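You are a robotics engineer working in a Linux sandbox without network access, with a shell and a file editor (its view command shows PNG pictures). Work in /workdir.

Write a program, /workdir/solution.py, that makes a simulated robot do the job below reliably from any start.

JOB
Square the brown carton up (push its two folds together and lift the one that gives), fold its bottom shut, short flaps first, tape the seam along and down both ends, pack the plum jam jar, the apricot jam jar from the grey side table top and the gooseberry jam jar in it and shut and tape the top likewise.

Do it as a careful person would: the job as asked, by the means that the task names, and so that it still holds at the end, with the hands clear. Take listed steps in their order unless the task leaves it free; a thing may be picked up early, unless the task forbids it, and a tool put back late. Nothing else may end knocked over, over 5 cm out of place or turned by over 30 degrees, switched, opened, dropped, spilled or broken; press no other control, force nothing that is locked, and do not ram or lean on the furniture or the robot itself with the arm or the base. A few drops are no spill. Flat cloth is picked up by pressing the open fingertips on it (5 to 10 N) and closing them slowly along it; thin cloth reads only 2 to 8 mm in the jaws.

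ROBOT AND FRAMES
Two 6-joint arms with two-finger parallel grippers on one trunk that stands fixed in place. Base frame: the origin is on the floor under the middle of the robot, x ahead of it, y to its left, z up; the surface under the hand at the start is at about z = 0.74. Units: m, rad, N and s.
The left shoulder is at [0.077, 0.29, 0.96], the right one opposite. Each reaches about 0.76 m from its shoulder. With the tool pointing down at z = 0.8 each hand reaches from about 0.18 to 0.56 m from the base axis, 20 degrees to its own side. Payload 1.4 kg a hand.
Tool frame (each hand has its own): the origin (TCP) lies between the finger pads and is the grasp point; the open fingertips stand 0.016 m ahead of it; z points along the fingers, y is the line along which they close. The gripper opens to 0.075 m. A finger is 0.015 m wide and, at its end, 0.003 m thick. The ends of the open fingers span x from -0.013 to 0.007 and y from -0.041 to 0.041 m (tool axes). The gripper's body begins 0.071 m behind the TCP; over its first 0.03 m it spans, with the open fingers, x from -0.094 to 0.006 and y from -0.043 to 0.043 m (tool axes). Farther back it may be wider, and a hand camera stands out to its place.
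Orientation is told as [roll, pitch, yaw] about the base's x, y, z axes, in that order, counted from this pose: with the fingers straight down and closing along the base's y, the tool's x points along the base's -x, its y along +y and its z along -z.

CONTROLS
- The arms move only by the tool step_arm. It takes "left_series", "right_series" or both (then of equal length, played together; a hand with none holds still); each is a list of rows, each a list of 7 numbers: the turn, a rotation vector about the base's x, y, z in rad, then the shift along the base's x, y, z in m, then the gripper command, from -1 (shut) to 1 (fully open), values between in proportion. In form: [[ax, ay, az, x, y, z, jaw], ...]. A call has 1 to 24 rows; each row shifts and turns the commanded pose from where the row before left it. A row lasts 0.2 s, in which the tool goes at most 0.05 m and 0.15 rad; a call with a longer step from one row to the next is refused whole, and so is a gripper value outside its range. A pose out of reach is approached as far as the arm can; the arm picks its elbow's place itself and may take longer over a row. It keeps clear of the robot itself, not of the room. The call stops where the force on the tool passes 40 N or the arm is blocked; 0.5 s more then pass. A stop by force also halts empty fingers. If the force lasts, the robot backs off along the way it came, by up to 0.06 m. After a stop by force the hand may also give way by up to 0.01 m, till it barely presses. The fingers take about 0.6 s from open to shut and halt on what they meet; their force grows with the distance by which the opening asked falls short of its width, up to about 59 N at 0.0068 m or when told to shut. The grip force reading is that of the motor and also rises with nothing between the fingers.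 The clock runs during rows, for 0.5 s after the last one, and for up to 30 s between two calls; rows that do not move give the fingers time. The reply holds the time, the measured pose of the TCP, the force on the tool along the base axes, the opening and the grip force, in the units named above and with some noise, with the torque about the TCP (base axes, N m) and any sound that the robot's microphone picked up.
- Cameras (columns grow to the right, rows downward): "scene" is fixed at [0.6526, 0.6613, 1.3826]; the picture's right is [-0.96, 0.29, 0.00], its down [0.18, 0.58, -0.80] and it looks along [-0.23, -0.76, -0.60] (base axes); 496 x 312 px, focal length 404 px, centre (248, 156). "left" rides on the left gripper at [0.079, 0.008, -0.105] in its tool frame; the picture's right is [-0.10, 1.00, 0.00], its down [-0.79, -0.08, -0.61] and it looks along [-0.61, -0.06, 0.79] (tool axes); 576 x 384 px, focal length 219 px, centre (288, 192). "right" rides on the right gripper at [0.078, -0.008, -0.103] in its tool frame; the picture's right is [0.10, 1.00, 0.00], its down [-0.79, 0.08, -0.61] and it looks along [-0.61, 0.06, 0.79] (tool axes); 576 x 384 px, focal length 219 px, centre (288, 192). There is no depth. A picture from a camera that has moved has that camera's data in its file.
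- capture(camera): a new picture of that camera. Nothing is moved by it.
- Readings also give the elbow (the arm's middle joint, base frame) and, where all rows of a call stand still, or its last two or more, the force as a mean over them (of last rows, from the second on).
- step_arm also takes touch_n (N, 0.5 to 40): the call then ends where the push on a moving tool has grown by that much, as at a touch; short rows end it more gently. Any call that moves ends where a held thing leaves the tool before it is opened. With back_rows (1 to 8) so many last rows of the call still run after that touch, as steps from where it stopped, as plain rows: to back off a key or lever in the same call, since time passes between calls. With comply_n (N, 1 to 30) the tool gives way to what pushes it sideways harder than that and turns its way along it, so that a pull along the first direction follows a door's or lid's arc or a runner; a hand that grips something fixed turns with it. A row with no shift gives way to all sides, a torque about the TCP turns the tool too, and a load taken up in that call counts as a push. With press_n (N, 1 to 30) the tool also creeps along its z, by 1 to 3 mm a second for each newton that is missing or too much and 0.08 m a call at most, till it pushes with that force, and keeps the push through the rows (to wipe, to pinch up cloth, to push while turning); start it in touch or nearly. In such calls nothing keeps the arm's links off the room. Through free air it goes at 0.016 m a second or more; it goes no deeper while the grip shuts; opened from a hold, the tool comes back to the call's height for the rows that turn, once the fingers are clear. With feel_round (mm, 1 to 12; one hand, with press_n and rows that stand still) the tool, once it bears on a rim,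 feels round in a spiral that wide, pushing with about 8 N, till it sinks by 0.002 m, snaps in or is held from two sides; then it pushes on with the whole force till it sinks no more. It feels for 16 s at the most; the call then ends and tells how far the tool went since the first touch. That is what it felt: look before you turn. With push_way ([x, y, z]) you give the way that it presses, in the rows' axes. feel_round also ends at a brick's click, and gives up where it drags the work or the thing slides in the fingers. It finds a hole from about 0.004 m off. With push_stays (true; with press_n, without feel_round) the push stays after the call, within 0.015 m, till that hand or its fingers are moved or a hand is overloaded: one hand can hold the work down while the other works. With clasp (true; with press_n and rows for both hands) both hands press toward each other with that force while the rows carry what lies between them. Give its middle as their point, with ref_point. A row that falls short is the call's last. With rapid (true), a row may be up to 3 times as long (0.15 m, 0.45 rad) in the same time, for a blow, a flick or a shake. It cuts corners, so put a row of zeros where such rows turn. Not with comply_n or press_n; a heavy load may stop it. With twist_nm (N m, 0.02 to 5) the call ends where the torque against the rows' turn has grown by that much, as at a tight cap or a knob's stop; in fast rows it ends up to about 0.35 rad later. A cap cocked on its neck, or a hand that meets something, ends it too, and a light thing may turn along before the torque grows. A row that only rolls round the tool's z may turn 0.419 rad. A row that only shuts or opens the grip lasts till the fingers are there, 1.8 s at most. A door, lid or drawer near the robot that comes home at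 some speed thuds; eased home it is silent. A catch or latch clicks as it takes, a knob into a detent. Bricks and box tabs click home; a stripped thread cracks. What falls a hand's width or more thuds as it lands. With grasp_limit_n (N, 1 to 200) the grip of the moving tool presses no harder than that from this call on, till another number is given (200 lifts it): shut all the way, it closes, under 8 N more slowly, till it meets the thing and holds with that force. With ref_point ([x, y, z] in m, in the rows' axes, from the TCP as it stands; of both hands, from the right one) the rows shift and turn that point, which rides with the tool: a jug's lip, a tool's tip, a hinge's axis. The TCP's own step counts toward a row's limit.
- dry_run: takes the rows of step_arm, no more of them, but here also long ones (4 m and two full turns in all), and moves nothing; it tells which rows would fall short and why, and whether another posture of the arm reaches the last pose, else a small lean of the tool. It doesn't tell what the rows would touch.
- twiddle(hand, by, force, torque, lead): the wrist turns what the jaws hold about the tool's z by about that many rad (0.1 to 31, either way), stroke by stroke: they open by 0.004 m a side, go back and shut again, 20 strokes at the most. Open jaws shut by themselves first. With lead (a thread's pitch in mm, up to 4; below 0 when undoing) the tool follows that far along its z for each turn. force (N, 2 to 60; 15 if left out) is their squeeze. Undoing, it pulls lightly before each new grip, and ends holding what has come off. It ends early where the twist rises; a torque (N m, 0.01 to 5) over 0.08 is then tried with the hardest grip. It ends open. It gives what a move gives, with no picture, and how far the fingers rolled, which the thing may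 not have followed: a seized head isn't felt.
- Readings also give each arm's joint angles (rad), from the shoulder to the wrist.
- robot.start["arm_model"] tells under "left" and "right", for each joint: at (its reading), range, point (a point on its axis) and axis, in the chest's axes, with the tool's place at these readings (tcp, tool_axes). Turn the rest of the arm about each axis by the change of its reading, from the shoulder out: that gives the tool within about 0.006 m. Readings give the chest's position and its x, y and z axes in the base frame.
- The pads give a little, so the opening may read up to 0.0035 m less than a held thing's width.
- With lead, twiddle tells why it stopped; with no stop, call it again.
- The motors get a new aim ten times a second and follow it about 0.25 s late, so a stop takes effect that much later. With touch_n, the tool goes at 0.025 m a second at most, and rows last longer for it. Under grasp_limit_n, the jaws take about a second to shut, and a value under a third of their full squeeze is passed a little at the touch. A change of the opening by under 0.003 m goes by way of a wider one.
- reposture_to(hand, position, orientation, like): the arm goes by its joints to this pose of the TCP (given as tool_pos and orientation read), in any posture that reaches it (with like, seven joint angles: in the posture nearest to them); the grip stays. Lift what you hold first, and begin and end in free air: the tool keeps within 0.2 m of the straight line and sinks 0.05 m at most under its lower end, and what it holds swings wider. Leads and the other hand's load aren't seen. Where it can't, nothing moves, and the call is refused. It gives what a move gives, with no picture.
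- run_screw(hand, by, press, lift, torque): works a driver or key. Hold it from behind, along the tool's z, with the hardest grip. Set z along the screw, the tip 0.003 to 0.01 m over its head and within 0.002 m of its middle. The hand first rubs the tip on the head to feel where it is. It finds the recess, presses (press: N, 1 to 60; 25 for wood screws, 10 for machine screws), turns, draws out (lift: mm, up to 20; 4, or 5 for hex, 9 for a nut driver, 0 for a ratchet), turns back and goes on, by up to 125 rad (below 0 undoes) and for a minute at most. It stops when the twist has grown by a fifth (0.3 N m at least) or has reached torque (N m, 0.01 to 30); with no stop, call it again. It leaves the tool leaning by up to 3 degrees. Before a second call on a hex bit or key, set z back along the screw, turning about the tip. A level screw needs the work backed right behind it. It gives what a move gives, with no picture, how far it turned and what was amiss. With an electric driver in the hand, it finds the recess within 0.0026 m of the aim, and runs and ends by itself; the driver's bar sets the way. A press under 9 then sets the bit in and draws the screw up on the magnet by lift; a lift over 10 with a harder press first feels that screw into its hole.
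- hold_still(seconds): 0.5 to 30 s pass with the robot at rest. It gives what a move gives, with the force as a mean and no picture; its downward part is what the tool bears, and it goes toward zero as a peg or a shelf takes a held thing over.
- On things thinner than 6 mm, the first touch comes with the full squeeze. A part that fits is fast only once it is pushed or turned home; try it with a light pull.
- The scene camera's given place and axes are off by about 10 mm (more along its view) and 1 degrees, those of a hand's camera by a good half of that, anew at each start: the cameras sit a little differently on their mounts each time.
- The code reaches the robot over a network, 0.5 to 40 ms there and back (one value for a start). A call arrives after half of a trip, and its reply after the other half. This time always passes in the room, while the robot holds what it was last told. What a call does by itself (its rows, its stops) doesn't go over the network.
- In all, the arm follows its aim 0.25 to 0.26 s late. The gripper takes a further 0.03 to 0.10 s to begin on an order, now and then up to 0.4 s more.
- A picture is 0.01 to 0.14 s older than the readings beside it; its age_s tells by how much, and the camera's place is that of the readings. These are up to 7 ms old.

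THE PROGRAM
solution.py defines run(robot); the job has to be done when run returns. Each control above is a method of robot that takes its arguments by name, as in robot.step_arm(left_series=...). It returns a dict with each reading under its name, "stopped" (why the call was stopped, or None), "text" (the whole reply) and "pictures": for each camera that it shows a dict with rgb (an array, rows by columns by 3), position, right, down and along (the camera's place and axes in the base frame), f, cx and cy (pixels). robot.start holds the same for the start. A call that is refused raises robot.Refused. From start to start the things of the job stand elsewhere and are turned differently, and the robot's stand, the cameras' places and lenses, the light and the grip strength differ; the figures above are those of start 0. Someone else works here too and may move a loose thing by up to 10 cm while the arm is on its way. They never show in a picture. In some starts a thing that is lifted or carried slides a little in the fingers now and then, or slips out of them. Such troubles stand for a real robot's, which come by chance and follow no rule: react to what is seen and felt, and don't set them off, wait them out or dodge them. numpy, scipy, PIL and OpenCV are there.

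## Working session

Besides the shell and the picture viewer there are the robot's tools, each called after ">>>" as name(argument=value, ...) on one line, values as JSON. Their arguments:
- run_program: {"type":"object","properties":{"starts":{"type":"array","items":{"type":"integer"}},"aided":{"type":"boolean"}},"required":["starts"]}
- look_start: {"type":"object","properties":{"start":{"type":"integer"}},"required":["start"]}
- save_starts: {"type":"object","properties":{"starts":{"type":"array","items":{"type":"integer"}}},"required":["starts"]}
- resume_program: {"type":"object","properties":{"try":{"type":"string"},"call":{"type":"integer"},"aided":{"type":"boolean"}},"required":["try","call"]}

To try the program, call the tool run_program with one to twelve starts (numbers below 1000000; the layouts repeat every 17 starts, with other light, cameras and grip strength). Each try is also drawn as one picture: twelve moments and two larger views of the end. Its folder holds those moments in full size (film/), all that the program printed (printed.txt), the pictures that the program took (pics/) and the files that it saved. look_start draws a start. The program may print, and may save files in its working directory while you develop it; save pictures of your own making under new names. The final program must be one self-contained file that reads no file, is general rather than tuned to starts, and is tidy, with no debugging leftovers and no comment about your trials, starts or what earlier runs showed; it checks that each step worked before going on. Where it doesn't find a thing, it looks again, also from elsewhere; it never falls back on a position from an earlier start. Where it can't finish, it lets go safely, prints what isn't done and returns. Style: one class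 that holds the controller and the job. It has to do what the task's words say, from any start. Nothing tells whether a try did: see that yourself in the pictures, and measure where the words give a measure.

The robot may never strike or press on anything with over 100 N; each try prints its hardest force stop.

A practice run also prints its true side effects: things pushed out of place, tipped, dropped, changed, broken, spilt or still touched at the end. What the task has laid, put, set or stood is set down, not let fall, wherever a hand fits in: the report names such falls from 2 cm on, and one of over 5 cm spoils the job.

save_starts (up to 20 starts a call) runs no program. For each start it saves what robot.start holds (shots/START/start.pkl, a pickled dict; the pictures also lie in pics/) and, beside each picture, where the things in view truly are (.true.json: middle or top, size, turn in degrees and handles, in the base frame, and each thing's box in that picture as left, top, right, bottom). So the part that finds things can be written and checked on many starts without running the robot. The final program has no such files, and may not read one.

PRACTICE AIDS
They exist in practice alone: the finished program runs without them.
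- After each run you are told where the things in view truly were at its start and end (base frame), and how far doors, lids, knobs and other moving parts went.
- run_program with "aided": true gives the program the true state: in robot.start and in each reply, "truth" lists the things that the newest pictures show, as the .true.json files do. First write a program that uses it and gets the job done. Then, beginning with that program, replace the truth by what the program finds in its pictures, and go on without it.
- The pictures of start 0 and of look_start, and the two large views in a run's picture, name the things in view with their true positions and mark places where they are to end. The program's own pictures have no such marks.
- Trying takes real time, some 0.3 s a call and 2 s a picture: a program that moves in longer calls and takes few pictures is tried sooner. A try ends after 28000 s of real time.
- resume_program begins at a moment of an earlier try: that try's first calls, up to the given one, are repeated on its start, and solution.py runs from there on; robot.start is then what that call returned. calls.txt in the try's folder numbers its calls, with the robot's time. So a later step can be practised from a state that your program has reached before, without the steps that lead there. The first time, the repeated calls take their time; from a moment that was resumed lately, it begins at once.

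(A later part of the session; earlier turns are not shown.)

```bash
cd /workdir; cat src/a_geometry.py src/b_things.py
```

```text
import re
from itertools import product

import cv2
import numpy as np
from scipy.ndimage import map_coordinates
from scipy.optimize import least_squares
from scipy.spatial.transform import Rotation

TABLE = 0.74
X, Y, UP = np.eye(3)
HANDS = ('left', 'right')
SIDE = {'left': -1.0, 'right': 1.0}
OTHER = {'left': 'right', 'right': 'left'}


def vec(*values):
    return np.array(values, float)


def unit(v):
    v = np.asarray(v, float)
    return v / (np.linalg.norm(v, axis=-1, keepdims=True) + 1e-12)


def turn(vector):
    return Rotation.from_rotvec(np.reshape(vector, (-1, 3))).as_matrix().reshape(np.shape(vector) + (3,))


def rotvec(R):
    return Rotation.from_matrix(R).as_rotvec()


def heading(angle):
    return vec(np.cos(angle), np.sin(angle), 0)


def bearing(v):
    return np.arctan2(v[..., 1], v[..., 0])


def spin(R, v):
    """Apply one or many rotations to one or many vectors."""
    return np.einsum('...ij,...j->...i', R, v)


def frame(z, x=None, y=None):
    """Axes with the given z and with x or y as near as can be to the given one."""
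    z = unit(z)
    if x is None:
        x = np.cross(y, z)
    x = unit(x - z * np.sum(x * z, -1, keepdims=True))
    return np.stack(np.broadcast_arrays(x, np.cross(z, x), z), -1)


def leaning(azimuth, tilt, roll):
    """Tool axes for fingers that lean by tilt from straight down toward azimuth."""
    azimuth, tilt, roll = (a[..., None] for a in np.broadcast_arrays(azimuth, tilt, roll))
    e = np.cos(azimuth) * X + np.sin(azimuth) * Y
    z, x = e * np.sin(tilt) - UP * np.cos(tilt), -e * np.cos(tilt) - UP * np.sin(tilt)
    return frame(z, x=x * np.cos(roll) + np.cross(z, x) * np.sin(roll))


def grid(*axes):
    return [a.ravel() for a in np.meshgrid(*axes, indexing='ij')]


# ---------------------------------------------------------------- the arms

UPPER, FORE, BEND, KNUCKLE = 0.264, 0.25224, 0.24017, 0.0739
WRIST_TO_TCP = vec(0.044, 0, 0.1663)
LIMITS = np.array([[-2.583, 3.019], [-1.536, 2.059], [0.035, 3.054],
                   [-1.536, 1.536], [0.035, 3.107], [-2.059, 2.059]])
STIFFNESS = vec(80, 80, 80, 10, 10, 10)
FRICTION = vec(0.003, 0.006, 0.004, 0.005, 0.004, 0.004)
TIP = vec(-0.003, 0, 0.016)
PADS_APART = 0.026


def jaw_for(width):
    return width / 0.0375 - 1


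def shoulder(hand):
    return vec(0.06, -0.3 * SIDE[hand], 0.96)


def chain(hand, q):
    """TCP, tool axes, a point on each joint's axis and the axes, for any number of postures."""
    side = SIDE[hand]
    a = [q[..., i, None] for i in range(6)]
    out = np.cos(side * a[0]) * X + np.sin(side * a[0]) * Y
    across = np.cos(side * a[0]) * Y - np.sin(side * a[0]) * X
    fore, pitch = a[1] + a[2] - BEND, a[1] + a[2] + a[3] - np.pi / 2
    ahead = np.cos(pitch) * out - np.sin(pitch) * UP
    under = -np.sin(pitch) * out - np.cos(pitch) * UP
    root = shoulder(hand) + 0.02 * out
    elbow = root + UPPER * (np.sin(a[1]) * out + np.cos(a[1]) * UP)
    knuckle = elbow + FORE * (np.sin(fore) * out + np.cos(fore) * UP)
    wrist = knuckle + KNUCKLE * ahead
    z = np.sin(a[4]) * ahead + side * np.cos(a[4]) * across
    beside = np.sin(a[4]) * across - side * np.cos(a[4]) * ahead
    c, s = np.cos(side * a[5]), np.sin(side * a[5])
    R = np.stack([c * under + s * beside, c * beside - s * under, z], -1)
    points = np.stack([root - 0.02 * out, root, elbow, knuckle, wrist, wrist], -2)
    axes = np.stack([side * UP + 0 * out, across, across, across, side * under, side * z], -2)
    return wrist + R @ WRIST_TO_TCP, R, points, axes


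def solve_arm(hand, p, R):
    """Joint angles for any number of tool poses; an elbow bent too little marks one out of reach."""
    side = SIDE[hand]
    w = p - R @ WRIST_TO_TCP - shoulder(hand)
    yaw = np.arctan2(w[..., 1], w[..., 0])
    c, s = np.cos(yaw)[..., None], np.sin(yaw)[..., None]
    out, across = c * X + s * Y, c * Y - s * X
    x, z = R[..., 0], R[..., 2]
    pitch = np.arctan2(-z[..., 2] + 0 * yaw, np.sum(z * out, -1))
    under = -np.sin(pitch)[..., None] * out - np.cos(pitch)[..., None] * UP
    roll = np.arctan2(np.sum(np.cross(under, x) * z, -1), np.sum(under * x, -1))
    r = np.hypot(w[..., 0], w[..., 1]) - 0.02 - KNUCKLE * np.cos(pitch)
    height = w[..., 2] + KNUCKLE * np.sin(pitch)
    bend = np.arccos(np.clip((r * r + height ** 2 - UPPER ** 2 - FORE ** 2) / (2 * UPPER * FORE), -1, 1))
    lean = np.arctan2(r, height) - np.arctan2(FORE * np.sin(bend), UPPER + FORE * np.cos(bend))
    swing = np.arccos(np.clip(side * np.sum(z * across, -1), -1, 1))
    return np.stack([side * yaw, lean, bend + BEND, pitch + np.pi / 2 - lean - bend - BEND, swing, side * roll], -1)


def joint_margin(q):
    """How far (rad) a posture is from the joints' ends and from a stretched elbow."""
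    return np.minimum(np.minimum(q - LIMITS[:, 0], LIMITS[:, 1] - q).min(-1), q[..., 2] - BEND - 0.22)


def eased(hand, p, R, by=0.25):
    """Upright tool axes tilted away from the shoulder, which the wrist needs when the hand is high."""
    return turn(by * R[..., 2, 2:] ** 4 * unit(np.cross(p - shoulder(hand), UP))) @ R


def joint_torque(hand, q, force, point):
    """Torques with which the joints exert a force at a point given in tool axes."""
    p, R, points, axes = chain(hand, q)
    lever = (p + spin(R, point))[..., None, :] - points
    return np.sum(np.cross(axes, lever) * np.asarray(force)[..., None, :], -1)


def weight_torque(hand, q):
    """Torques with which the joints bear the arm's own weight."""
    p, R, points, axes = chain(hand, q)
    middles = [(points[..., i, :] + points[..., i + 1, :]) / 2 for i in (1, 2, 3, 4)] + [p + R @ vec(-0.035, 0, -0.1)]
    torque = np.zeros(q.shape)
    for i, (mass, middle) in enumerate(zip((1.2, 0.9, 0.45, 0.4, 0.6), middles)):
        lever = middle[..., None, :] - points[..., :i + 2, :]
        torque[..., :i + 2] += 9.81 * mass * np.cross(axes[..., :i + 2, :], lever)[..., 2]
    return torque


# An arm's errors: joint zeros, camera shift and turn, give under weight, base shift and turn, focal length.
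ERROR_MEAN = np.r_[np.zeros(12), 0.001, 0.0015, 0.009, 0.0, np.zeros(7)]
ERROR_SPREAD = np.r_[[0.04] * 6, [0.007] * 3, [0.01] * 3, 0.001, 0.002, 0.006, 0.015, [0.005] * 3, [0.01] * 3, 0.01]


def true_pose(hand, q, errors):
    """Where the tool truly is when the joints read q."""
    p, R = chain(hand, q + errors[:6] - np.r_[0, errors[12:16], 0] * weight_torque(hand, q))[:2]
    base = turn(errors[19:22])
    return shoulder(hand) + errors[16:19] + (p - shoulder(hand)) @ base.T, base @ R


def readings_for(hand, p, R, errors):
    """What the joints read when the tool truly is at p, R."""
    base = turn(errors[19:22])
    q = solve_arm(hand, shoulder(hand) + (p - shoulder(hand) - errors[16:19]) @ base, base.T @ R) - errors[:6]
    return q + np.r_[0, errors[12:16], 0] * weight_torque(hand, q)


def hand_balls(hand, width):
    """Balls (x, y, z, radius in tool axes) that fill the hand, all but its fingertips."""
    balls = []
    for s in (-1, 1):
        for x, z, r in ((-0.001, -0.02, 0.005), (-0.018, -0.02, 0.005), (-0.002, -0.04, 0.007), (-0.004, -0.06, 0.01),
                        (-0.033, -0.048, 0.009), (-0.058, -0.064, 0.009), (-0.082, -0.07, 0.009)):
            balls.append((x, s * (width / 2 + r), z, r))
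        for x in (-0.005, -0.044, -0.083):
            balls.append((x, s * max(0.034, width / 2 + 0.012), -0.086, 0.013))
    balls += [(x, 0, -0.086, 0.014) for x in (-0.005, -0.083)]
    balls += [(-0.044, 0, z, 0.032) for z in (-0.105, -0.135, -0.166)]
    balls += [(0.079, -0.008 * SIDE[hand], -0.104, 0.02), (0.045, 0, -0.12, 0.01), (0.01, 0, -0.125, 0.01)]
    return np.array(balls)


def box_distance(P, low, high):
    d = np.maximum(low - P, P - high)
    return np.linalg.norm(np.maximum(d, 0), axis=-1) + np.minimum(d.max(-1), 0)


def post_distance(P, middle, radius, top):
    d = np.stack([np.linalg.norm(P[..., :2] - middle[:2], axis=-1) - radius, P[..., 2] - top], -1)
    return np.linalg.norm(np.maximum(d, 0), axis=-1) + np.minimum(d.max(-1), 0)


def trunk_distance(P):
    """Distance from the robot's beam, mast and shoulders, with some to spare."""
    parts = [box_distance(P, vec(-0.06, -0.415, 0.82), vec(0.165, 0.415, 0.86)), box_distance(P, vec(-0.2, -0.12, 0.8), vec(0.03, 0.12, 1.6))]
    return np.minimum.reduce(parts + [post_distance(P, shoulder(h), 0.06, 1.0) for h in HANDS]) - 0.015


# ---------------------------------------------------------------- the carton

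LONG, SHORT, DEEP, CARD, FLAP = 0.2, 0.14, 0.096, 0.004, 0.07
FLAT = np.radians(2)
WALLS = ('front', 'left', 'back', 'right')


def carton_panels(opening, flaps=None):
    """Panels by name as (origin, axes, low, high), in the frame of the front wall's outer face:
    x along the wall, y toward the top flaps, z into the carton. Flaps are named by wall and end."""
    rise = SHORT * vec(-np.cos(opening), 0, np.sin(opening))
    corners = [vec(-LONG / 2, 0, CARD), vec(LONG / 2, 0, CARD)]
    corners += [corners[1] + rise, corners[0] + rise]
    panels = {}
    for i, wall in enumerate(WALLS):
        a, b = corners[i], corners[(i + 1) % 4]
        along, half = unit(b - a), np.linalg.norm(b - a) / 2
        inward = vec(-along[2], 0, along[0])
        panels[wall] = ((a + b) / 2, np.column_stack([along, Y, inward]),
                        vec(-half, -DEEP / 2, -CARD), vec(half, DEEP / 2, 0))
        crease, inset = (DEEP / 2 - CARD, 0.004) if i % 2 else (DEEP / 2, 0.003)
        for end, s in (('bottom', -1), ('top', 1)):
            angle = np.asarray((flaps or {}).get((wall, end), 0.0))[..., None]
            out = s * Y * np.cos(angle) + inward * np.sin(angle)
            face = inward * np.cos(angle) - s * Y * np.sin(angle)
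            panels[wall, end] = ((a + b) / 2 + s * crease * Y - inward * CARD / 2, np.stack([along + 0 * out, out, face], -1),
                                 vec(inset - half, 0, -CARD / 2), vec(half - inset, FLAP, CARD / 2))
    return panels


def flat_marks():
    """Points on the rim and the slots of the flat carton's upper layer, with the outward direction at each."""
    def top(u):
        return 2 * CARD + min(LONG / 2 - u, SHORT) * FLAT
    edges = [((-0.24, -0.044), (-0.24, 0.044), -X, False), ((0.1, -0.042), (0.1, 0.042), X, False)]
    for s in (-1, 1):
        edges += [((-0.235, s * 0.118), (-0.045, s * 0.118), s * Y, False),
                  ((-0.237, s * 0.052), (-0.237, s * 0.116), -X, False),
                  ((0.096, s * 0.052), (0.096, s * 0.11), X, False),
                  ((-0.043, s * 0.052), (-0.043, s * 0.116), X, True),
                  ((-0.036, s * 0.052), (-0.036, s * 0.11), -X, True)]
    marks = [((u, v, top(u)), outward, slot) for a, b, outward, slot in edges
             for u, v in np.linspace(a, b, int(np.linalg.norm(np.subtract(a, b)) / 0.005))]
    return [np.array(column) for column in zip(*marks)]


# ---------------------------------------------------------------- the tape gun

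# The gun's axes: x from the handle to the nose, y toward the roll, z up as it lies.
ROLL, ROLLER, ROLLER_RADIUS = vec(0.035, 0.007, 0), vec(0.142, -0.05, 0), 0.012
GUN_BALLS = np.array([(*(ROLL + 0.028 * heading(a)), 0.031) for a in np.arange(6) * np.pi / 3]
                     + [(*(ROLLER + z * UP), 0.014) for z in (-0.016, 0.016)] + [(0.11, -0.04, 0, 0.026)]
                     + [(x, -0.018, 0, 0.019) for x in (-0.138, -0.11, -0.08, -0.05)])
GUN_GRIP, GUN_IN_TOOL = vec(-0.042, -0.018, -0.006), np.diag([1.0, -1, -1])


def gun_distance(Q):
    return np.minimum.reduce([post_distance(Q, ROLL, 0.055, 0.029), box_distance(Q, vec(-0.153, -0.03, -0.03), vec(0, -0.006, 0.019)),
                              box_distance(Q, vec(0.08, -0.062, -0.03), vec(0.154, -0.02, 0.027))])


# ---------------------------------------------------------------- the leaflet

# Its axes: x along its foot, y away from the robot, z up, from the middle of its foot.
LEAFLET_WIDTH, LEAFLET_RISE = 0.42, vec(0, 0.161, 0.265)


def leaflet_distance(Q):
    """Distance from the leaflet with its stand, and from the wall behind."""
    board = np.maximum.reduce([np.abs(Q[..., 0]) - LEAFLET_WIDTH / 2, Q[..., 2] - LEAFLET_RISE[2], Q @ unit(np.cross(X, LEAFLET_RISE))])
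    return np.minimum(board, 0.2 - Q[..., 1])


# ---------------------------------------------------------------- the jars

JARS = ('plum', 'apricot', 'gooseberry')
JAR_RADIUS, JAR_HEIGHT = 0.0255, 0.062

# Ways to hold a jar: the lean of the fingers, the height of the grip and how far it is short of the middle.
HOLDS = ((0.0, 0.045, 0), (0.4, 0.043, 0), (0.7, 0.04, 0), (0.9, 0.04, 0), (1.05, 0.045, 0.002), (1.15, 0.055, 0.005))

# Places in the carton, in the order of packing: along the seam, across it, and the way the hand's camera points.
# They leave one end free, so that its flap can be folded deep.
SLOTS = ((0.068, 0.014, 0.0), (0.0, 0.014, 0.0), (0.041, -0.04, np.pi / 2))


# ---------------------------------------------------------------- pictures

def project(view, P):
    d = (P - view['place']) @ view['axes']
    return d[..., :2] / np.maximum(d[..., 2:], 1e-3) * view['f'] + view['centre']


def rays(view, pixels):
    d = (np.asarray(pixels, float) - view['centre']) / view['f']
    return np.concatenate([d, np.ones(d.shape[:-1] + (1,))], -1) @ view['axes'].T


def onto_level(view, pixels, height):
    d = rays(view, pixels)
    return view['place'] + d * (height - view['place'][2]) / np.minimum(d[..., 2:], -1e-6)


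def sample(image, pixels):
    return map_coordinates(image, [pixels[..., 1] - 0.5, pixels[..., 0] - 0.5], order=1, mode='nearest')


def in_sight(view, pixels, border=4):
    """Which pixels lie in the picture and are not covered by the camera's own hand."""
    u, v = pixels[..., 0], pixels[..., 1]
    columns, rows = 2 * view['centre']
    seen = (u > border) & (u < columns - border) & (v > border) & (v < rows - border)
    if view['name'] in HANDS:
        spread = np.abs(u - 288) - view['width'] * 750
        seen &= ~((v > 148) & (spread < np.minimum(12 + (v - 148) * 0.85, 115))
                  & ((spread > -14 - (v - 148) * 0.1) | (v > 240)))
    return seen


def edge_normals(view, P, along, outward):
    """Pixels of points on edges, and the unit normals there that point the outward way."""
    pixels = project(view, P)
    normals = unit(project(view, P + 1e-3 * along) - pixels)[:, ::-1] * (-1, 1)
    return pixels, normals * np.sign(np.sum((project(view, P + 1e-3 * outward) - pixels) * normals, 1))[:, None]


def steepest_drop(image, pixels, normals, reach):
    """Where along each normal the image falls most within reach, and by how much."""
    steps = np.arange(-reach - 1.25, reach + 1.26, 0.25)
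    profile = sample(image, pixels[:, None] + steps[:, None] * normals[:, None])
    drop = profile[:, :-8] - profile[:, 8:]
    i, k = np.arange(len(drop)), drop[:, 1:-1].argmax(1) + 1
    bend = np.maximum(2 * drop[i, k] - drop[i, k + 1] - drop[i, k - 1], 1e-6)
    shift = steps[k + 4] + np.clip(0.125 * (drop[i, k + 1] - drop[i, k - 1]) / bend, -0.2, 0.2)
    return pixels + shift[:, None] * normals, drop[i, k]


def softened(residuals, scale):
    """Residuals whose squares grow only slowly beyond scale, so that strays count little."""
    return np.sign(residuals) * np.sqrt(np.log1p((residuals / scale) ** 2))


def fingertip_pixels(views):
    """The two open fingertips, from pictures in which only the background changes."""
    grey = np.percentile([v['rgb'][125:215, 190:386].astype(np.float32).mean(2) for v in views], 70, axis=0)
    grey = cv2.resize(grey, None, fx=8, fy=8, interpolation=cv2.INTER_CUBIC)
    tips = []
    for left in (0, 98):
        part = grey[:, left * 8:(left + 98) * 8]
        level = (np.percentile(part[-100:], 20) + np.median(part[:160])) / 2
        for _ in range(2):
            labels = cv2.connectedComponents((part < level).astype(np.uint8))[1]
            if not labels[-1].any():
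                return None
            rows, columns = np.nonzero(labels == np.bincount(labels[-1][labels[-1] > 0]).argmax())
            row = rows.min()
            column = columns[rows < row + 16].mean()
            if row < 40 or not 30 < column < 750:
                return None
            c = int(column)
            level = (np.percentile(part[row + 30:row + 70, c - 20:c + 20], 10)
                     + np.median(part[row - 40:row - 16, c - 30:c + 30])) / 2
        tips.append((190 + left + (column + 0.5) / 8, 125 + row / 8))
    return np.array(tips)
```

```bash
cd /workdir; cat src/c_motion.py
```

```text
class Unfinished(Exception):
    """A step of the job could not be done."""


class Slipped(Unfinished):
    """A thing is not where the hand had it or went for it."""


class CartonPacker:
    """Squares, tapes, packs and shuts the carton with two soft arms, their cameras and a tape gun."""

    def __init__(self, robot):
        self.robot = robot
        self.reply = robot.start
        self.random = np.random.default_rng(0)
        self.errors = {h: ERROR_MEAN.copy() for h in HANDS}
        self.sent = {h: self.read_pose(h) for h in HANDS}
        self.aim = {h: self.joints(h) for h in HANDS}
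        self.jaw = {h: 1.0 for h in HANDS}
        self.slack = {h: np.zeros(6) for h in HANDS}
        self.trim = {h: np.zeros(6) for h in HANDS}
        self.push = {h: np.zeros(3) for h in HANDS}
        self.held = {h: None for h in HANDS}
        self.mount, self.lens, self.heard = {}, {}, set()
        for h in HANDS:
            (p, R), view = self.read_pose(h), self.raw_view(robot.start, h)
            self.mount[h] = R.T @ (view['place'] - p), R.T @ view['axes']
            self.lens[h] = {key: view[key] for key in ('name', 'f', 'centre')}
        self.obstacles, self.gun, self.jars, self.strip, self.station = {}, None, {}, None, None
        self.origin, self.axes, self.opening, self.flaps = None, None, FLAT, {}

    # ------------------------------------------------------------ readings

    def read_pose(self, hand):
        R = Rotation.from_euler('xyz', self.reply[hand + '_orientation']).as_matrix() @ np.diag([-1.0, 1, -1])
        return np.array(self.reply[hand + '_tool_pos'], float), R

    def joints(self, hand):
        return solve_arm(hand, *self.read_pose(hand))

    def pose(self, hand):
        return true_pose(hand, self.joints(hand), self.errors[hand])

    def aimed(self, hand):
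        return true_pose(hand, self.aim[hand], self.errors[hand])

    def posture(self, hand, p, R):
        return readings_for(hand, p, R, self.errors[hand])

    def width(self, hand):
        return self.reply[hand + '_width']

    def working_point(self, hand):
        return (self.held[hand] or {}).get('point', TIP)

    def load_torque(self, hand, q):
        held = self.held[hand]
        return joint_torque(hand, q, held['weight'] * UP, held['middle']) if held else np.zeros(6)

    def lag(self, hand, point=None):
        """How far a point of the hand is from its aim."""
        (p, R), (goal, G), point = self.pose(hand), self.aimed(hand), self.working_point(hand) if point is None else point
        return goal + G @ point - p - R @ point

    def exerted(self, hand, point=None):
        """The force that the hand exerts at a point, from how far its joints give."""
        q, point = self.joints(hand), self.working_point(hand) if point is None else point
        give = solve_arm(hand, *self.sent[hand]) - q - self.slack[hand] * FRICTION - self.load_torque(hand, q) / STIFFNESS
        levers = np.array([joint_torque(hand, q, axis, point) for axis in np.eye(3)]).T
        noise = STIFFNESS * FRICTION
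        return np.linalg.lstsq(levers / noise[:, None], give * STIFFNESS / noise, rcond=None)[0]

    # ------------------------------------------------------------ moving

    def command(self, hand, q, push):
        """The pose to ask for so that the soft joints come to q, given friction, load and push."""
        torque = joint_torque(hand, q, push, self.working_point(hand)) + self.load_torque(hand, q)
        q, give = q + self.slack[hand] * FRICTION + self.trim[hand], torque / STIFFNESS
        p, R = chain(hand, np.array([q, q + give]))[:2]
        q = q + give / max(1, np.linalg.norm(p[1] - p[0]) / 0.092, np.linalg.norm(rotvec(R[1] @ R[0].T)) / 0.3)
        return chain(hand, np.clip(q, LIMITS[:, 0] + 0.002, LIMITS[:, 1] - 0.002))[:2]

    def play(self, tracks, jaws=None, pushes=None):
        """Take the hands through postures, one a row, while their pushes change evenly to the given ones."""
        start, goals, count = dict(self.push), {h: [] for h in HANDS}, max(map(len, tracks.values()))
        self.jaw.update(jaws or {})
        self.push.update(pushes or {})
        for h in HANDS:
            for i, q in enumerate(tracks.get(h, [self.aim[h]] * count)):
                step, self.aim[h] = q - self.aim[h], q
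                self.slack[h] = np.clip(self.slack[h] + step / 0.002, -1, 1)
                self.trim[h] = self.trim[h] * np.exp(-np.abs(step) / 0.15)
                goals[h].append(self.command(h, q, start[h] + (self.push[h] - start[h]) * (i + 1) / count))
        try:
            self.send(goals)
        except Unfinished:
            for h in tracks:
                self.aim[h], self.slack[h], self.trim[h], self.push[h] = self.joints(h), np.zeros(6), np.zeros(6), np.zeros(3)
            raise

    def send(self, goals):
        """Ask for the poses in turn. A flap that slips from between open fingers stops a call, but not the move."""
        while goals['left']:
            rows, steps = {h: [] for h in HANDS}, 0
            while len(rows['left']) < 24 and steps < len(goals['left']):
                legs = {h: (rotvec(goals[h][steps][1] @ self.sent[h][1].T), goals[h][steps][0] - self.sent[h][0]) for h in HANDS}
                parts = int(max(max(np.linalg.norm(a) / 0.148, np.linalg.norm(d) / 0.049) for a, d in legs.values())) + 1
                for h, (a, d) in legs.items():
                    rows[h].append([float(x) for x in (*a / parts, *d / parts, self.jaw[h])])
                    self.sent[h] = self.sent[h][0] + d / parts, turn(a / parts) @ self.sent[h][1]
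                steps += parts == 1
            self.reply = self.robot.step_arm(left_series=rows['left'], right_series=rows['right'])
            self.heard.update(re.findall(r'\w+', ' '.join(re.findall(r'heard: (.*)', self.reply['text']))))
            why = self.reply['stopped'] or ('out of reach' if 'out of reach' in self.reply['text'] else None)
            if why:
                self.sent = {h: self.read_pose(h) for h in HANDS}
                slipped = re.search(r'row (\d+) \((\w+) hand\): the held thing left', why)
                if not slipped or self.held[slipped[2]]:
                    raise (Slipped if slipped else Unfinished)(f'a move was cut short: {why}')
                steps = min(steps, int(slipped[1])) - 1
            goals = {h: poses[max(steps, 0):] for h, poses in goals.items()}

    def go(self, step=0.02, swing=0.1, jaws=None, pushes=None, rest=0, **paths):
        """Move one hand or both along straight pieces through their lists of poses (p, R)."""
        tracks = {h: [] for h in paths}
        now = {h: self.aimed(h) for h in paths}
        for poses in zip(*paths.values()):
            legs = {h: (p - now[h][0], rotvec(R @ now[h][1].T)) for h, (p, R) in zip(paths, poses)}
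            count = int(max(max(np.linalg.norm(d) / step, np.linalg.norm(a) / swing) for d, a in legs.values())) + 1
            share = np.arange(1, count + 1)[:, None] / count
            for (h, (d, a)), pose in zip(legs.items(), poses):
                tracks[h] += list(self.posture(h, now[h][0] + share * d, turn(share * a) @ now[h][1]))
                now[h] = pose
        for h, track in tracks.items():
            if joint_margin(np.array(track)).min() < -0.05:
                raise Unfinished(f'the {h} arm does not reach that far')
            track += track[-1:] * rest
        self.play(tracks, jaws, pushes)

    def shift(self, hand, by, **options):
        p, R = self.aimed(hand)
        self.go(**{hand: [(p + by, R)]}, **options)

    def stay(self, rows=1, jaws=None, pushes=None):
        hands = list({**(jaws or {}), **(pushes or {})}) or HANDS
        self.play({h: [self.aim[h]] * rows for h in hands}, jaws, pushes)

    def settle(self, *hands, within=0.001, tries=4):
        """Work off what the joints' friction leaves of the way."""
        for _ in range(tries):
            late = [h for h in hands if np.linalg.norm(self.pose(h)[0] - self.aimed(h)[0]) > within]
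            if not late:
                return
            for h in late:
                miss = self.aim[h] - self.joints(h)
                way = np.where(np.abs(miss) > 0.001, np.sign(miss), 0)
                onward = way * self.slack[h] > 0.9
                self.trim[h] = np.clip(self.trim[h] + np.where(onward, miss, 0.3 * miss), -0.05, 0.05)
                self.slack[h] = np.where(way == 0, self.slack[h], way)
            self.play({h: [self.aim[h]] for h in late})

    # ------------------------------------------------------------ keeping clear

    def balls(self, hand, q, width=None):
        """Centres and radii of balls round the forearm, the hand and what it holds."""
        width = self.width(hand) if width is None else width
        p, R = true_pose(hand, q, self.errors[hand])
        points = chain(hand, q + self.errors[hand][:6])[2]
        shape = hand_balls(hand, width)
        shape = np.vstack([[(-0.003, s * (width / 2 + 0.002), 0.007, 0.009) for s in (-1, 1)], shape])
        if self.held[hand]:
            shape = np.vstack([shape, self.held[hand]['balls']])
        elbow, knuckle, wrist = (points[..., i, None, :] for i in (2, 3, 4))
        arm = [elbow + np.linspace(0, 1, 6)[:, None] * (knuckle - elbow), (knuckle + wrist) / 2]
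        centres = np.concatenate([p[..., None, :] + shape[:, :3] @ np.swapaxes(R, -1, -2)] + arm, -2)
        return centres, np.r_[shape[:, 3], [0.04] * 6, 0.045]

    def carton_distance(self, P):
        Q = (P - self.origin) @ self.axes
        return np.minimum.reduce([box_distance((Q - origin) @ axes, low, high)
                                  for origin, axes, low, high in carton_panels(self.opening, self.flaps).values()])

    def robot_distance(self, P, hand):
        """Distance from the trunk and from one arm."""
        centres, sizes = self.balls(hand, self.aim[hand])
        square = np.sum(P * P, -1)[..., None] - 2 * P @ centres.T + np.sum(centres ** 2, -1)
        return np.minimum(trunk_distance(P) + 0.01, (np.sqrt(np.maximum(square, 0)) - sizes).min(-1) - 0.01)

    def gaps(self, hand, q, width=None, ignore=(), other=None, tips=True):
        """The free room round the arm at each posture, by obstacle."""
        P, radii = self.balls(hand, q, width)
        if not tips:
            P, radii = P[..., 2:, :], radii[2:]
        room = {'table': P[..., 2] - TABLE, 'trunk': trunk_distance(P)}
        room.update({name: distance(P) for name, distance in self.obstacles.items() if name not in ignore})
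        if self.origin is not None and 'carton' not in ignore:
            room['carton'] = self.carton_distance(P)
        if 'arm' not in ignore:
            centres, sizes = self.balls(OTHER[hand], self.aim[OTHER[hand]] if other is None else other)
            square = np.sum(P * P, -1)[..., None] - 2 * P @ np.swapaxes(centres, -1, -2) + np.sum(centres ** 2, -1)[..., None, :]
            sizes = sizes + 0.025 * (sizes > 0.039)
            room['arm'] = (np.sqrt(np.maximum(square, 0)) - sizes).min(-1) - 0.008 - 0.025 * (radii > 0.039)
        return {name: (distance - radii).min(-1) for name, distance in room.items()}

    def room(self, hand, q, **options):
        return np.minimum.reduce(list(self.gaps(hand, q, **options).values()))

    def route(self, hand, goal, width, ignore=()):
        """Postures that lead to the goal through free air, or None. Two trees of ways grow till they meet."""
        start = self.aim[hand]
        ends = self.gaps(hand, np.array([start, goal]), width, ignore)

        def advance(a, b, wanted):
            q = np.linspace(a, b, int(np.abs(b - a).max() / 0.04) + 2)
            near = [np.abs(q - end).max(1) * 2 * wanted - 0.002 for end in (start, goal)]
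            free = np.all([gap >= np.minimum(wanted, np.minimum(ends[name][0] + near[0], ends[name][1] + near[1]))
                           for name, gap in self.gaps(hand, q, width, ignore).items()], 0)
            return b if free.all() else q[max(free.argmin() - 2, 0)]

        def grow(tree, target, wanted):
            way = min(tree, key=lambda way: np.abs(way[-1] - target).max())
            reached = advance(way[-1], target, wanted)
            if np.abs(reached - way[-1]).max() > 0.05:
                tree.append(way + [reached])
            return way + [reached]

        def shorten(way, wanted):
            way = way[:1] + [q for a, b in zip(way, way[1:]) for q in np.linspace(a, b, int(np.abs(b - a).max() / 0.2) + 2)[1:]]
            stops = [0]
            while stops[-1] < len(way) - 1:
                stops.append(next(k for k in range(len(way) - 1, stops[-1], -1)
                                  if k == stops[-1] + 1 or advance(way[stops[-1]], way[k], wanted) is way[k]))
            return [way[k] for k in stops]

        trees, target = [[[start]], [[goal]]], start
        for attempt in range(900):
            side, wanted, spread = attempt % 2, 0.025 if attempt < 200 else 0.012, self.random.uniform(0.1, 0.7)
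            if attempt:
                base = trees[side][self.random.integers(len(trees[side]))][-1]
                target = base + self.random.uniform(0, 0.5) * ((goal, start)[side] - base)
                p = true_pose(hand, target, self.errors[hand])[0] + spread * (self.random.normal(size=3) * 0.12 + 0.2 * UP)
                target = self.posture(hand, p, true_pose(hand, target + 0.4 * spread * self.random.normal(size=6), self.errors[hand])[1])
                if joint_margin(target) < 0.03 or p[2] > 1.1:
                    continue
            out = grow(trees[side], target, wanted)
            back = grow(trees[1 - side], out[-1], wanted)
            if back[-1] is out[-1]:
                way = (out + back[-2::-1])[::1 - 2 * side]
                for _ in range(4 if attempt else 0):
                    way = shorten(way, wanted)[::-1]
                return way[1:]
        return None

    def travel(self, hand, p, R, jaw=None, ignore=()):
        """Bring a hand to a pose through free air."""
        jaw = self.jaw[hand] if jaw is None else jaw
        width = self.width(hand) if self.held[hand] else max(self.width(hand), (jaw + 1) * 0.0375)
        stops = self.route(hand, self.posture(hand, p, R), width, ignore)
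        if stops is None:
            raise Unfinished(f'the {hand} arm finds no free way')
        track, pace = [], 0.07 if self.held[hand] else 0.1
        for a, b in zip([self.aim[hand]] + stops, stops):
            track += list(np.linspace(a, b, int(np.abs(b - a).max() / pace) + 2)[1:])
        if len(track) > 2:
            track[-1:] = [0.35 * track[-2] + 0.65 * track[-1], 0.1 * track[-2] + 0.9 * track[-1], track[-1]]
        self.play({hand: track}, {hand: jaw})

    def best(self, hand, p, R, cost, width=0.0, enough=0.02, **options):
        """Of candidates (rows), each a series of poses (columns), the one with most reach and room at least cost:
        its score and its number, which is None if there is none."""
        q = self.posture(hand, p, np.broadcast_to(R, p.shape + (3,)))
        margin = joint_margin(q).min(1)
        score = 2 * np.minimum(margin, 0.3) - cost
        order = [i for i in np.argsort(-score) if margin[i] > 0.03]
        best = (-np.inf, None)
        for first in range(0, len(order), 100):
            batch = np.array(order[first:first + 100])
            if score[batch[0]] + 1 < best[0]:
                break
            room = self.room(hand, q[batch], width=width, **options).min(1)
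            total = np.where(room > -0.003, score[batch] + np.where(room > 0, np.minimum(room / enough, 1), 500 * room - 1), -np.inf)
            best = max(best, (total.max(), batch[total.argmax()]), key=lambda b: b[0])
        return best

    def choose(self, what, *candidates, **options):
        i = self.best(*candidates, **options)[1]
        if i is None:
            raise Unfinished(f'{what} is out of reach')
        return i

    def park(self, hand):
        self.travel(hand, vec(0.27, -0.42 * SIDE[hand], 0.99), frame(-UP, x=-X))

    # ------------------------------------------------------------ looking

    @staticmethod
    def raw_view(reply, name):
        picture = reply['pictures'][name]
        left, _, right = np.linalg.svd(np.column_stack([picture[k] for k in ('right', 'down', 'along')]))
        return {'name': name, 'rgb': np.asarray(picture['rgb']), 'place': np.array(picture['position'], float),
                'axes': left @ right, 'f': picture['f'], 'centre': vec(picture['cx'], picture['cy'])}

    def placed(self, view, errors):
        """The view with its camera where it truly is, given its arm's errors."""
        p, R = true_pose(view['name'], view['q'], errors)
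        place, axes = self.mount[view['name']]
        return {**view, 'place': p + R @ (place + errors[6:9]), 'axes': R @ turn(errors[9:12]) @ axes,
                'f': view['lens'] * (1 + errors[22])}

    def look(self, name):
        if name in HANDS:
            self.play({name: [self.aim[name]]})
        view = self.raw_view(self.robot.capture(camera=name), name)
        colour = cv2.GaussianBlur(view['rgb'].astype(np.float32), (0, 0), 0.5)
        view.update(warm=colour[..., 0] - colour[..., 2], grey=colour.mean(2))
        if name not in HANDS:
            return view
        place, axes = self.mount[name]
        R = view['axes'] @ axes.T
        view.update(q=solve_arm(name, view['place'] - R @ place, R), width=self.width(name), lens=view['f'])
        return self.placed(view, self.errors[name])

    def viewpoints(self, hand, target, distances, count=3000, steep=0.5):
        """Tool poses, in reach and in free air, from which the hand's camera has the target in its clear half."""
        draw = self.random.uniform
        R = leaning(draw(-np.pi, np.pi, count), 1.4 * np.sqrt(draw(0, 1, count)), draw(-np.pi, np.pi, count))
        sight = spin(R, unit(np.stack([draw(-0.35, -0.15, count), draw(-0.3, 0.3, count), np.ones(count)], 1)))
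        p = target - sight * draw(*distances, count)[:, None] - R @ self.mount[hand][0]
        q = self.posture(hand, p, R)
        good = np.nonzero((joint_margin(q) > 0.12) & (sight[:, 2] < -steep))[0][:count // 12]
        good = good[self.room(hand, q[good], width=0.075) > 0.03]
        return p[good], R[good], q[good]

    def flat_edges(self, view, origin, axes, reach):
        """Marks of the flat carton that show in a view: their numbers, where they show and their normals."""
        points, outward, slot = flat_marks()
        pixels, normals = edge_normals(view, origin + points @ axes.T, np.cross(UP, outward) @ axes.T, outward @ axes.T)
        found, drop = steepest_drop(view['warm'], pixels, normals, reach)
        inside, outside = sample(view['warm'], found - 2 * normals), sample(view['grey'], found + 3.5 * normals)
        good = in_sight(view, pixels) & (drop > 0.12 * inside) & (inside > 35) & np.where(slot, reach < 4, outside > 70)
        return np.nonzero(good)[0], (found - 0.55 * normals)[good], normals[good]

    def calibrate(self, views, reaches=(24, 12, 6, 3, 2)):
        """Fit both arms' errors and the flat carton's place to views of the carton and of the fingertips."""
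        points = flat_marks()[0]
        tips = {h: fingertip_pixels([v for v in views if v['name'] == h]) for h in HANDS}
        apexes = np.array([(0.006, -0.0391, 0.016), (0.006, 0.0391, 0.016)])
        mean, spread = np.r_[ERROR_MEAN, ERROR_MEAN, 0, 0, 0], np.r_[ERROR_SPREAD, ERROR_SPREAD, 0.03, 0.03, 0.1]

        def unpack(z):
            x = mean + z * spread
            return {'left': x[:23], 'right': x[23:46]}, self.origin + np.r_[x[46:48], 0], turn(x[48] * UP) @ self.axes

        def misses(z, marks):
            errors, origin, axes = unpack(z)
            return [np.sum((project(self.placed(v, errors[v['name']]), origin + points[i] @ axes.T) - at) * n, 1)
                    for v, (i, at, n) in zip(views, marks)]

        def residuals(z, marks, scale):
            errors, parts = unpack(z)[0], [z, 0.35 * softened(np.concatenate(misses(z, marks)), scale)]
            for h in HANDS:
                view = self.placed(next(v for v in views if v['name'] == h), errors[h])
                p, R = true_pose(h, view['q'], errors[h])
                if tips[h] is not None:
                    parts.append((project(view, p + apexes @ R.T) - tips[h]).ravel() / 0.3)
            return np.concatenate(parts)

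        z = np.zeros(len(mean))
        for reach in reaches:
            errors, origin, axes = unpack(z)
            marks = [self.flat_edges(self.placed(v, errors[v['name']]), origin, axes, reach) for v in views]
            z = least_squares(residuals, z, args=(marks, max(0.5, reach / 6)), max_nfev=6).x
        agreeing = [np.sum(np.abs(m) < 1) for m in misses(z, marks)]
        self.errors, self.origin, self.axes = unpack(z)
        return agreeing

    def survey(self, hand, count):
        """Views of the flat carton from postures as unlike as can be."""
        p, R, q = self.viewpoints(hand, self.origin - 0.07 * self.axes[:, 0], (0.22, 0.36), count=6000)
        taken = [self.aim[hand]]
        for _ in range(count):
            taken.append(q[np.linalg.norm((q[:, None] - taken) * (2, 2, 2, 1.5, 1.5, 0.7), axis=2).min(1).argmax()])
        views = []
        for goal in sorted(taken[1:], key=lambda g: g[5]):
            self.travel(hand, *true_pose(hand, goal, self.errors[hand]), jaw=1.0)
            views.append(self.look(hand))
        return views

    def refit_flat(self, views, reaches=(20, 10, 5, 3, 2)):
        """Fit the flat carton's place to new views. Returns how many marks agree."""
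        points = flat_marks()[0]

        def placed(x):
            return self.origin + np.r_[x[:2], 0], turn(x[2] * UP) @ self.axes

        def misses(x, marks):
            origin, axes = placed(x)
            return np.concatenate([np.sum((project(v, origin + points[i] @ axes.T) - at) * n, 1)
                                   for v, (i, at, n) in zip(views, marks)])

        x = np.zeros(3)
        for reach in reaches:
            marks = [self.flat_edges(v, *placed(x), reach) for v in views]
            x = least_squares(lambda x: np.r_[softened(misses(x, marks), max(0.7, reach / 5)), x / (0.03, 0.03, 0.2)],
                              x, x_scale=(1, 1, 6)).x
        agreeing = np.sum(np.abs(misses(x, marks)) < 1.5)
        self.origin, self.axes = placed(x)
        return agreeing

    def look_at(self, hand, points, earlier=()):
        """A view of some points from a handy place that shows most of them, and not as the earlier views do."""
        target = points.mean(0)
        size = np.linalg.norm(points - target, axis=1).max()
        p, R, q = self.viewpoints(hand, target, (0.19 + 0.5 * size, 0.27 + size), count=6000)
        place = p + R @ self.mount[hand][0]
        view = {**self.lens[hand], 'place': place[:, None], 'axes': R @ self.mount[hand][1], 'width': self.width(hand)}
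        lines = place[:, None] + np.linspace(0.1, 0.9, 7)[:, None, None, None] * (points - place[:, None])
        seen = in_sight(view, project(view, points)) & (self.robot_distance(lines, OTHER[hand]) > 0).all(0)
        score = seen.mean(1) - 0.08 * np.linalg.norm(q - self.aim[hand], axis=1)
        for other in earlier:
            score -= np.maximum(unit(place - target) @ unit(other['place'] - target) - 0.6, 0)
        self.travel(hand, p[score.argmax()], R[score.argmax()])
        return self.look(hand)

    def drag(self, what, point, by, angle, force, width, pinch=False):
        """Slide a thing and turn it about a point on its top, under two fingertips, which may pinch a knob there."""
        R = leaning(*grid(np.arange(-np.pi, np.pi, 0.15), [0.0] if pinch else (0.0, 0.25, 0.5), [0.0]))
        share = vec(0, 0, 0.5, 1, 1)[:, None]
        turns = turn(share * angle * UP) @ R[:, None]
        p = point + share * by + vec(0.035, 0, 0, 0, 0.035)[:, None] * UP - turns @ TIP
        plans = {h: self.best(h, p, turns, 3 * (1 + R[:, 2, 2]), width, tips=False, ignore=[what, 'arm']) for h in HANDS}
        hand = max(plans, key=lambda h: plans[h][0])
        if plans[hand][1] is None:
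            raise Unfinished(f'the {what} is out of reach')
        path = list(zip(p[plans[hand][1]], turns[plans[hand][1]])); print('drag',what,hand,f(by,3),'%.2f'%angle,'score %.2f'%plans[hand][0])
        self.park(OTHER[hand])
        self.travel(hand, *path[0], jaw=jaw_for(width))
        self.go(**{hand: path[1:2]}, step=0.006)
        self.stay(2, pushes={hand: -force * UP}); self.show(hand)
        self.stay(6 if pinch else 2, jaws={hand: -1.0} if pinch else None, pushes={hand: force * (0.4 * unit(by) - UP)}); self.show(hand)
        self.go(**{hand: path[2:4]}, step=0.006, swing=0.04, rest=1); self.show(hand)
        self.stay(4 if pinch else 2, jaws={hand: jaw_for(width)}, pushes={hand: np.zeros(3)})
        self.go(**{hand: path[4:]}, step=0.012)
```

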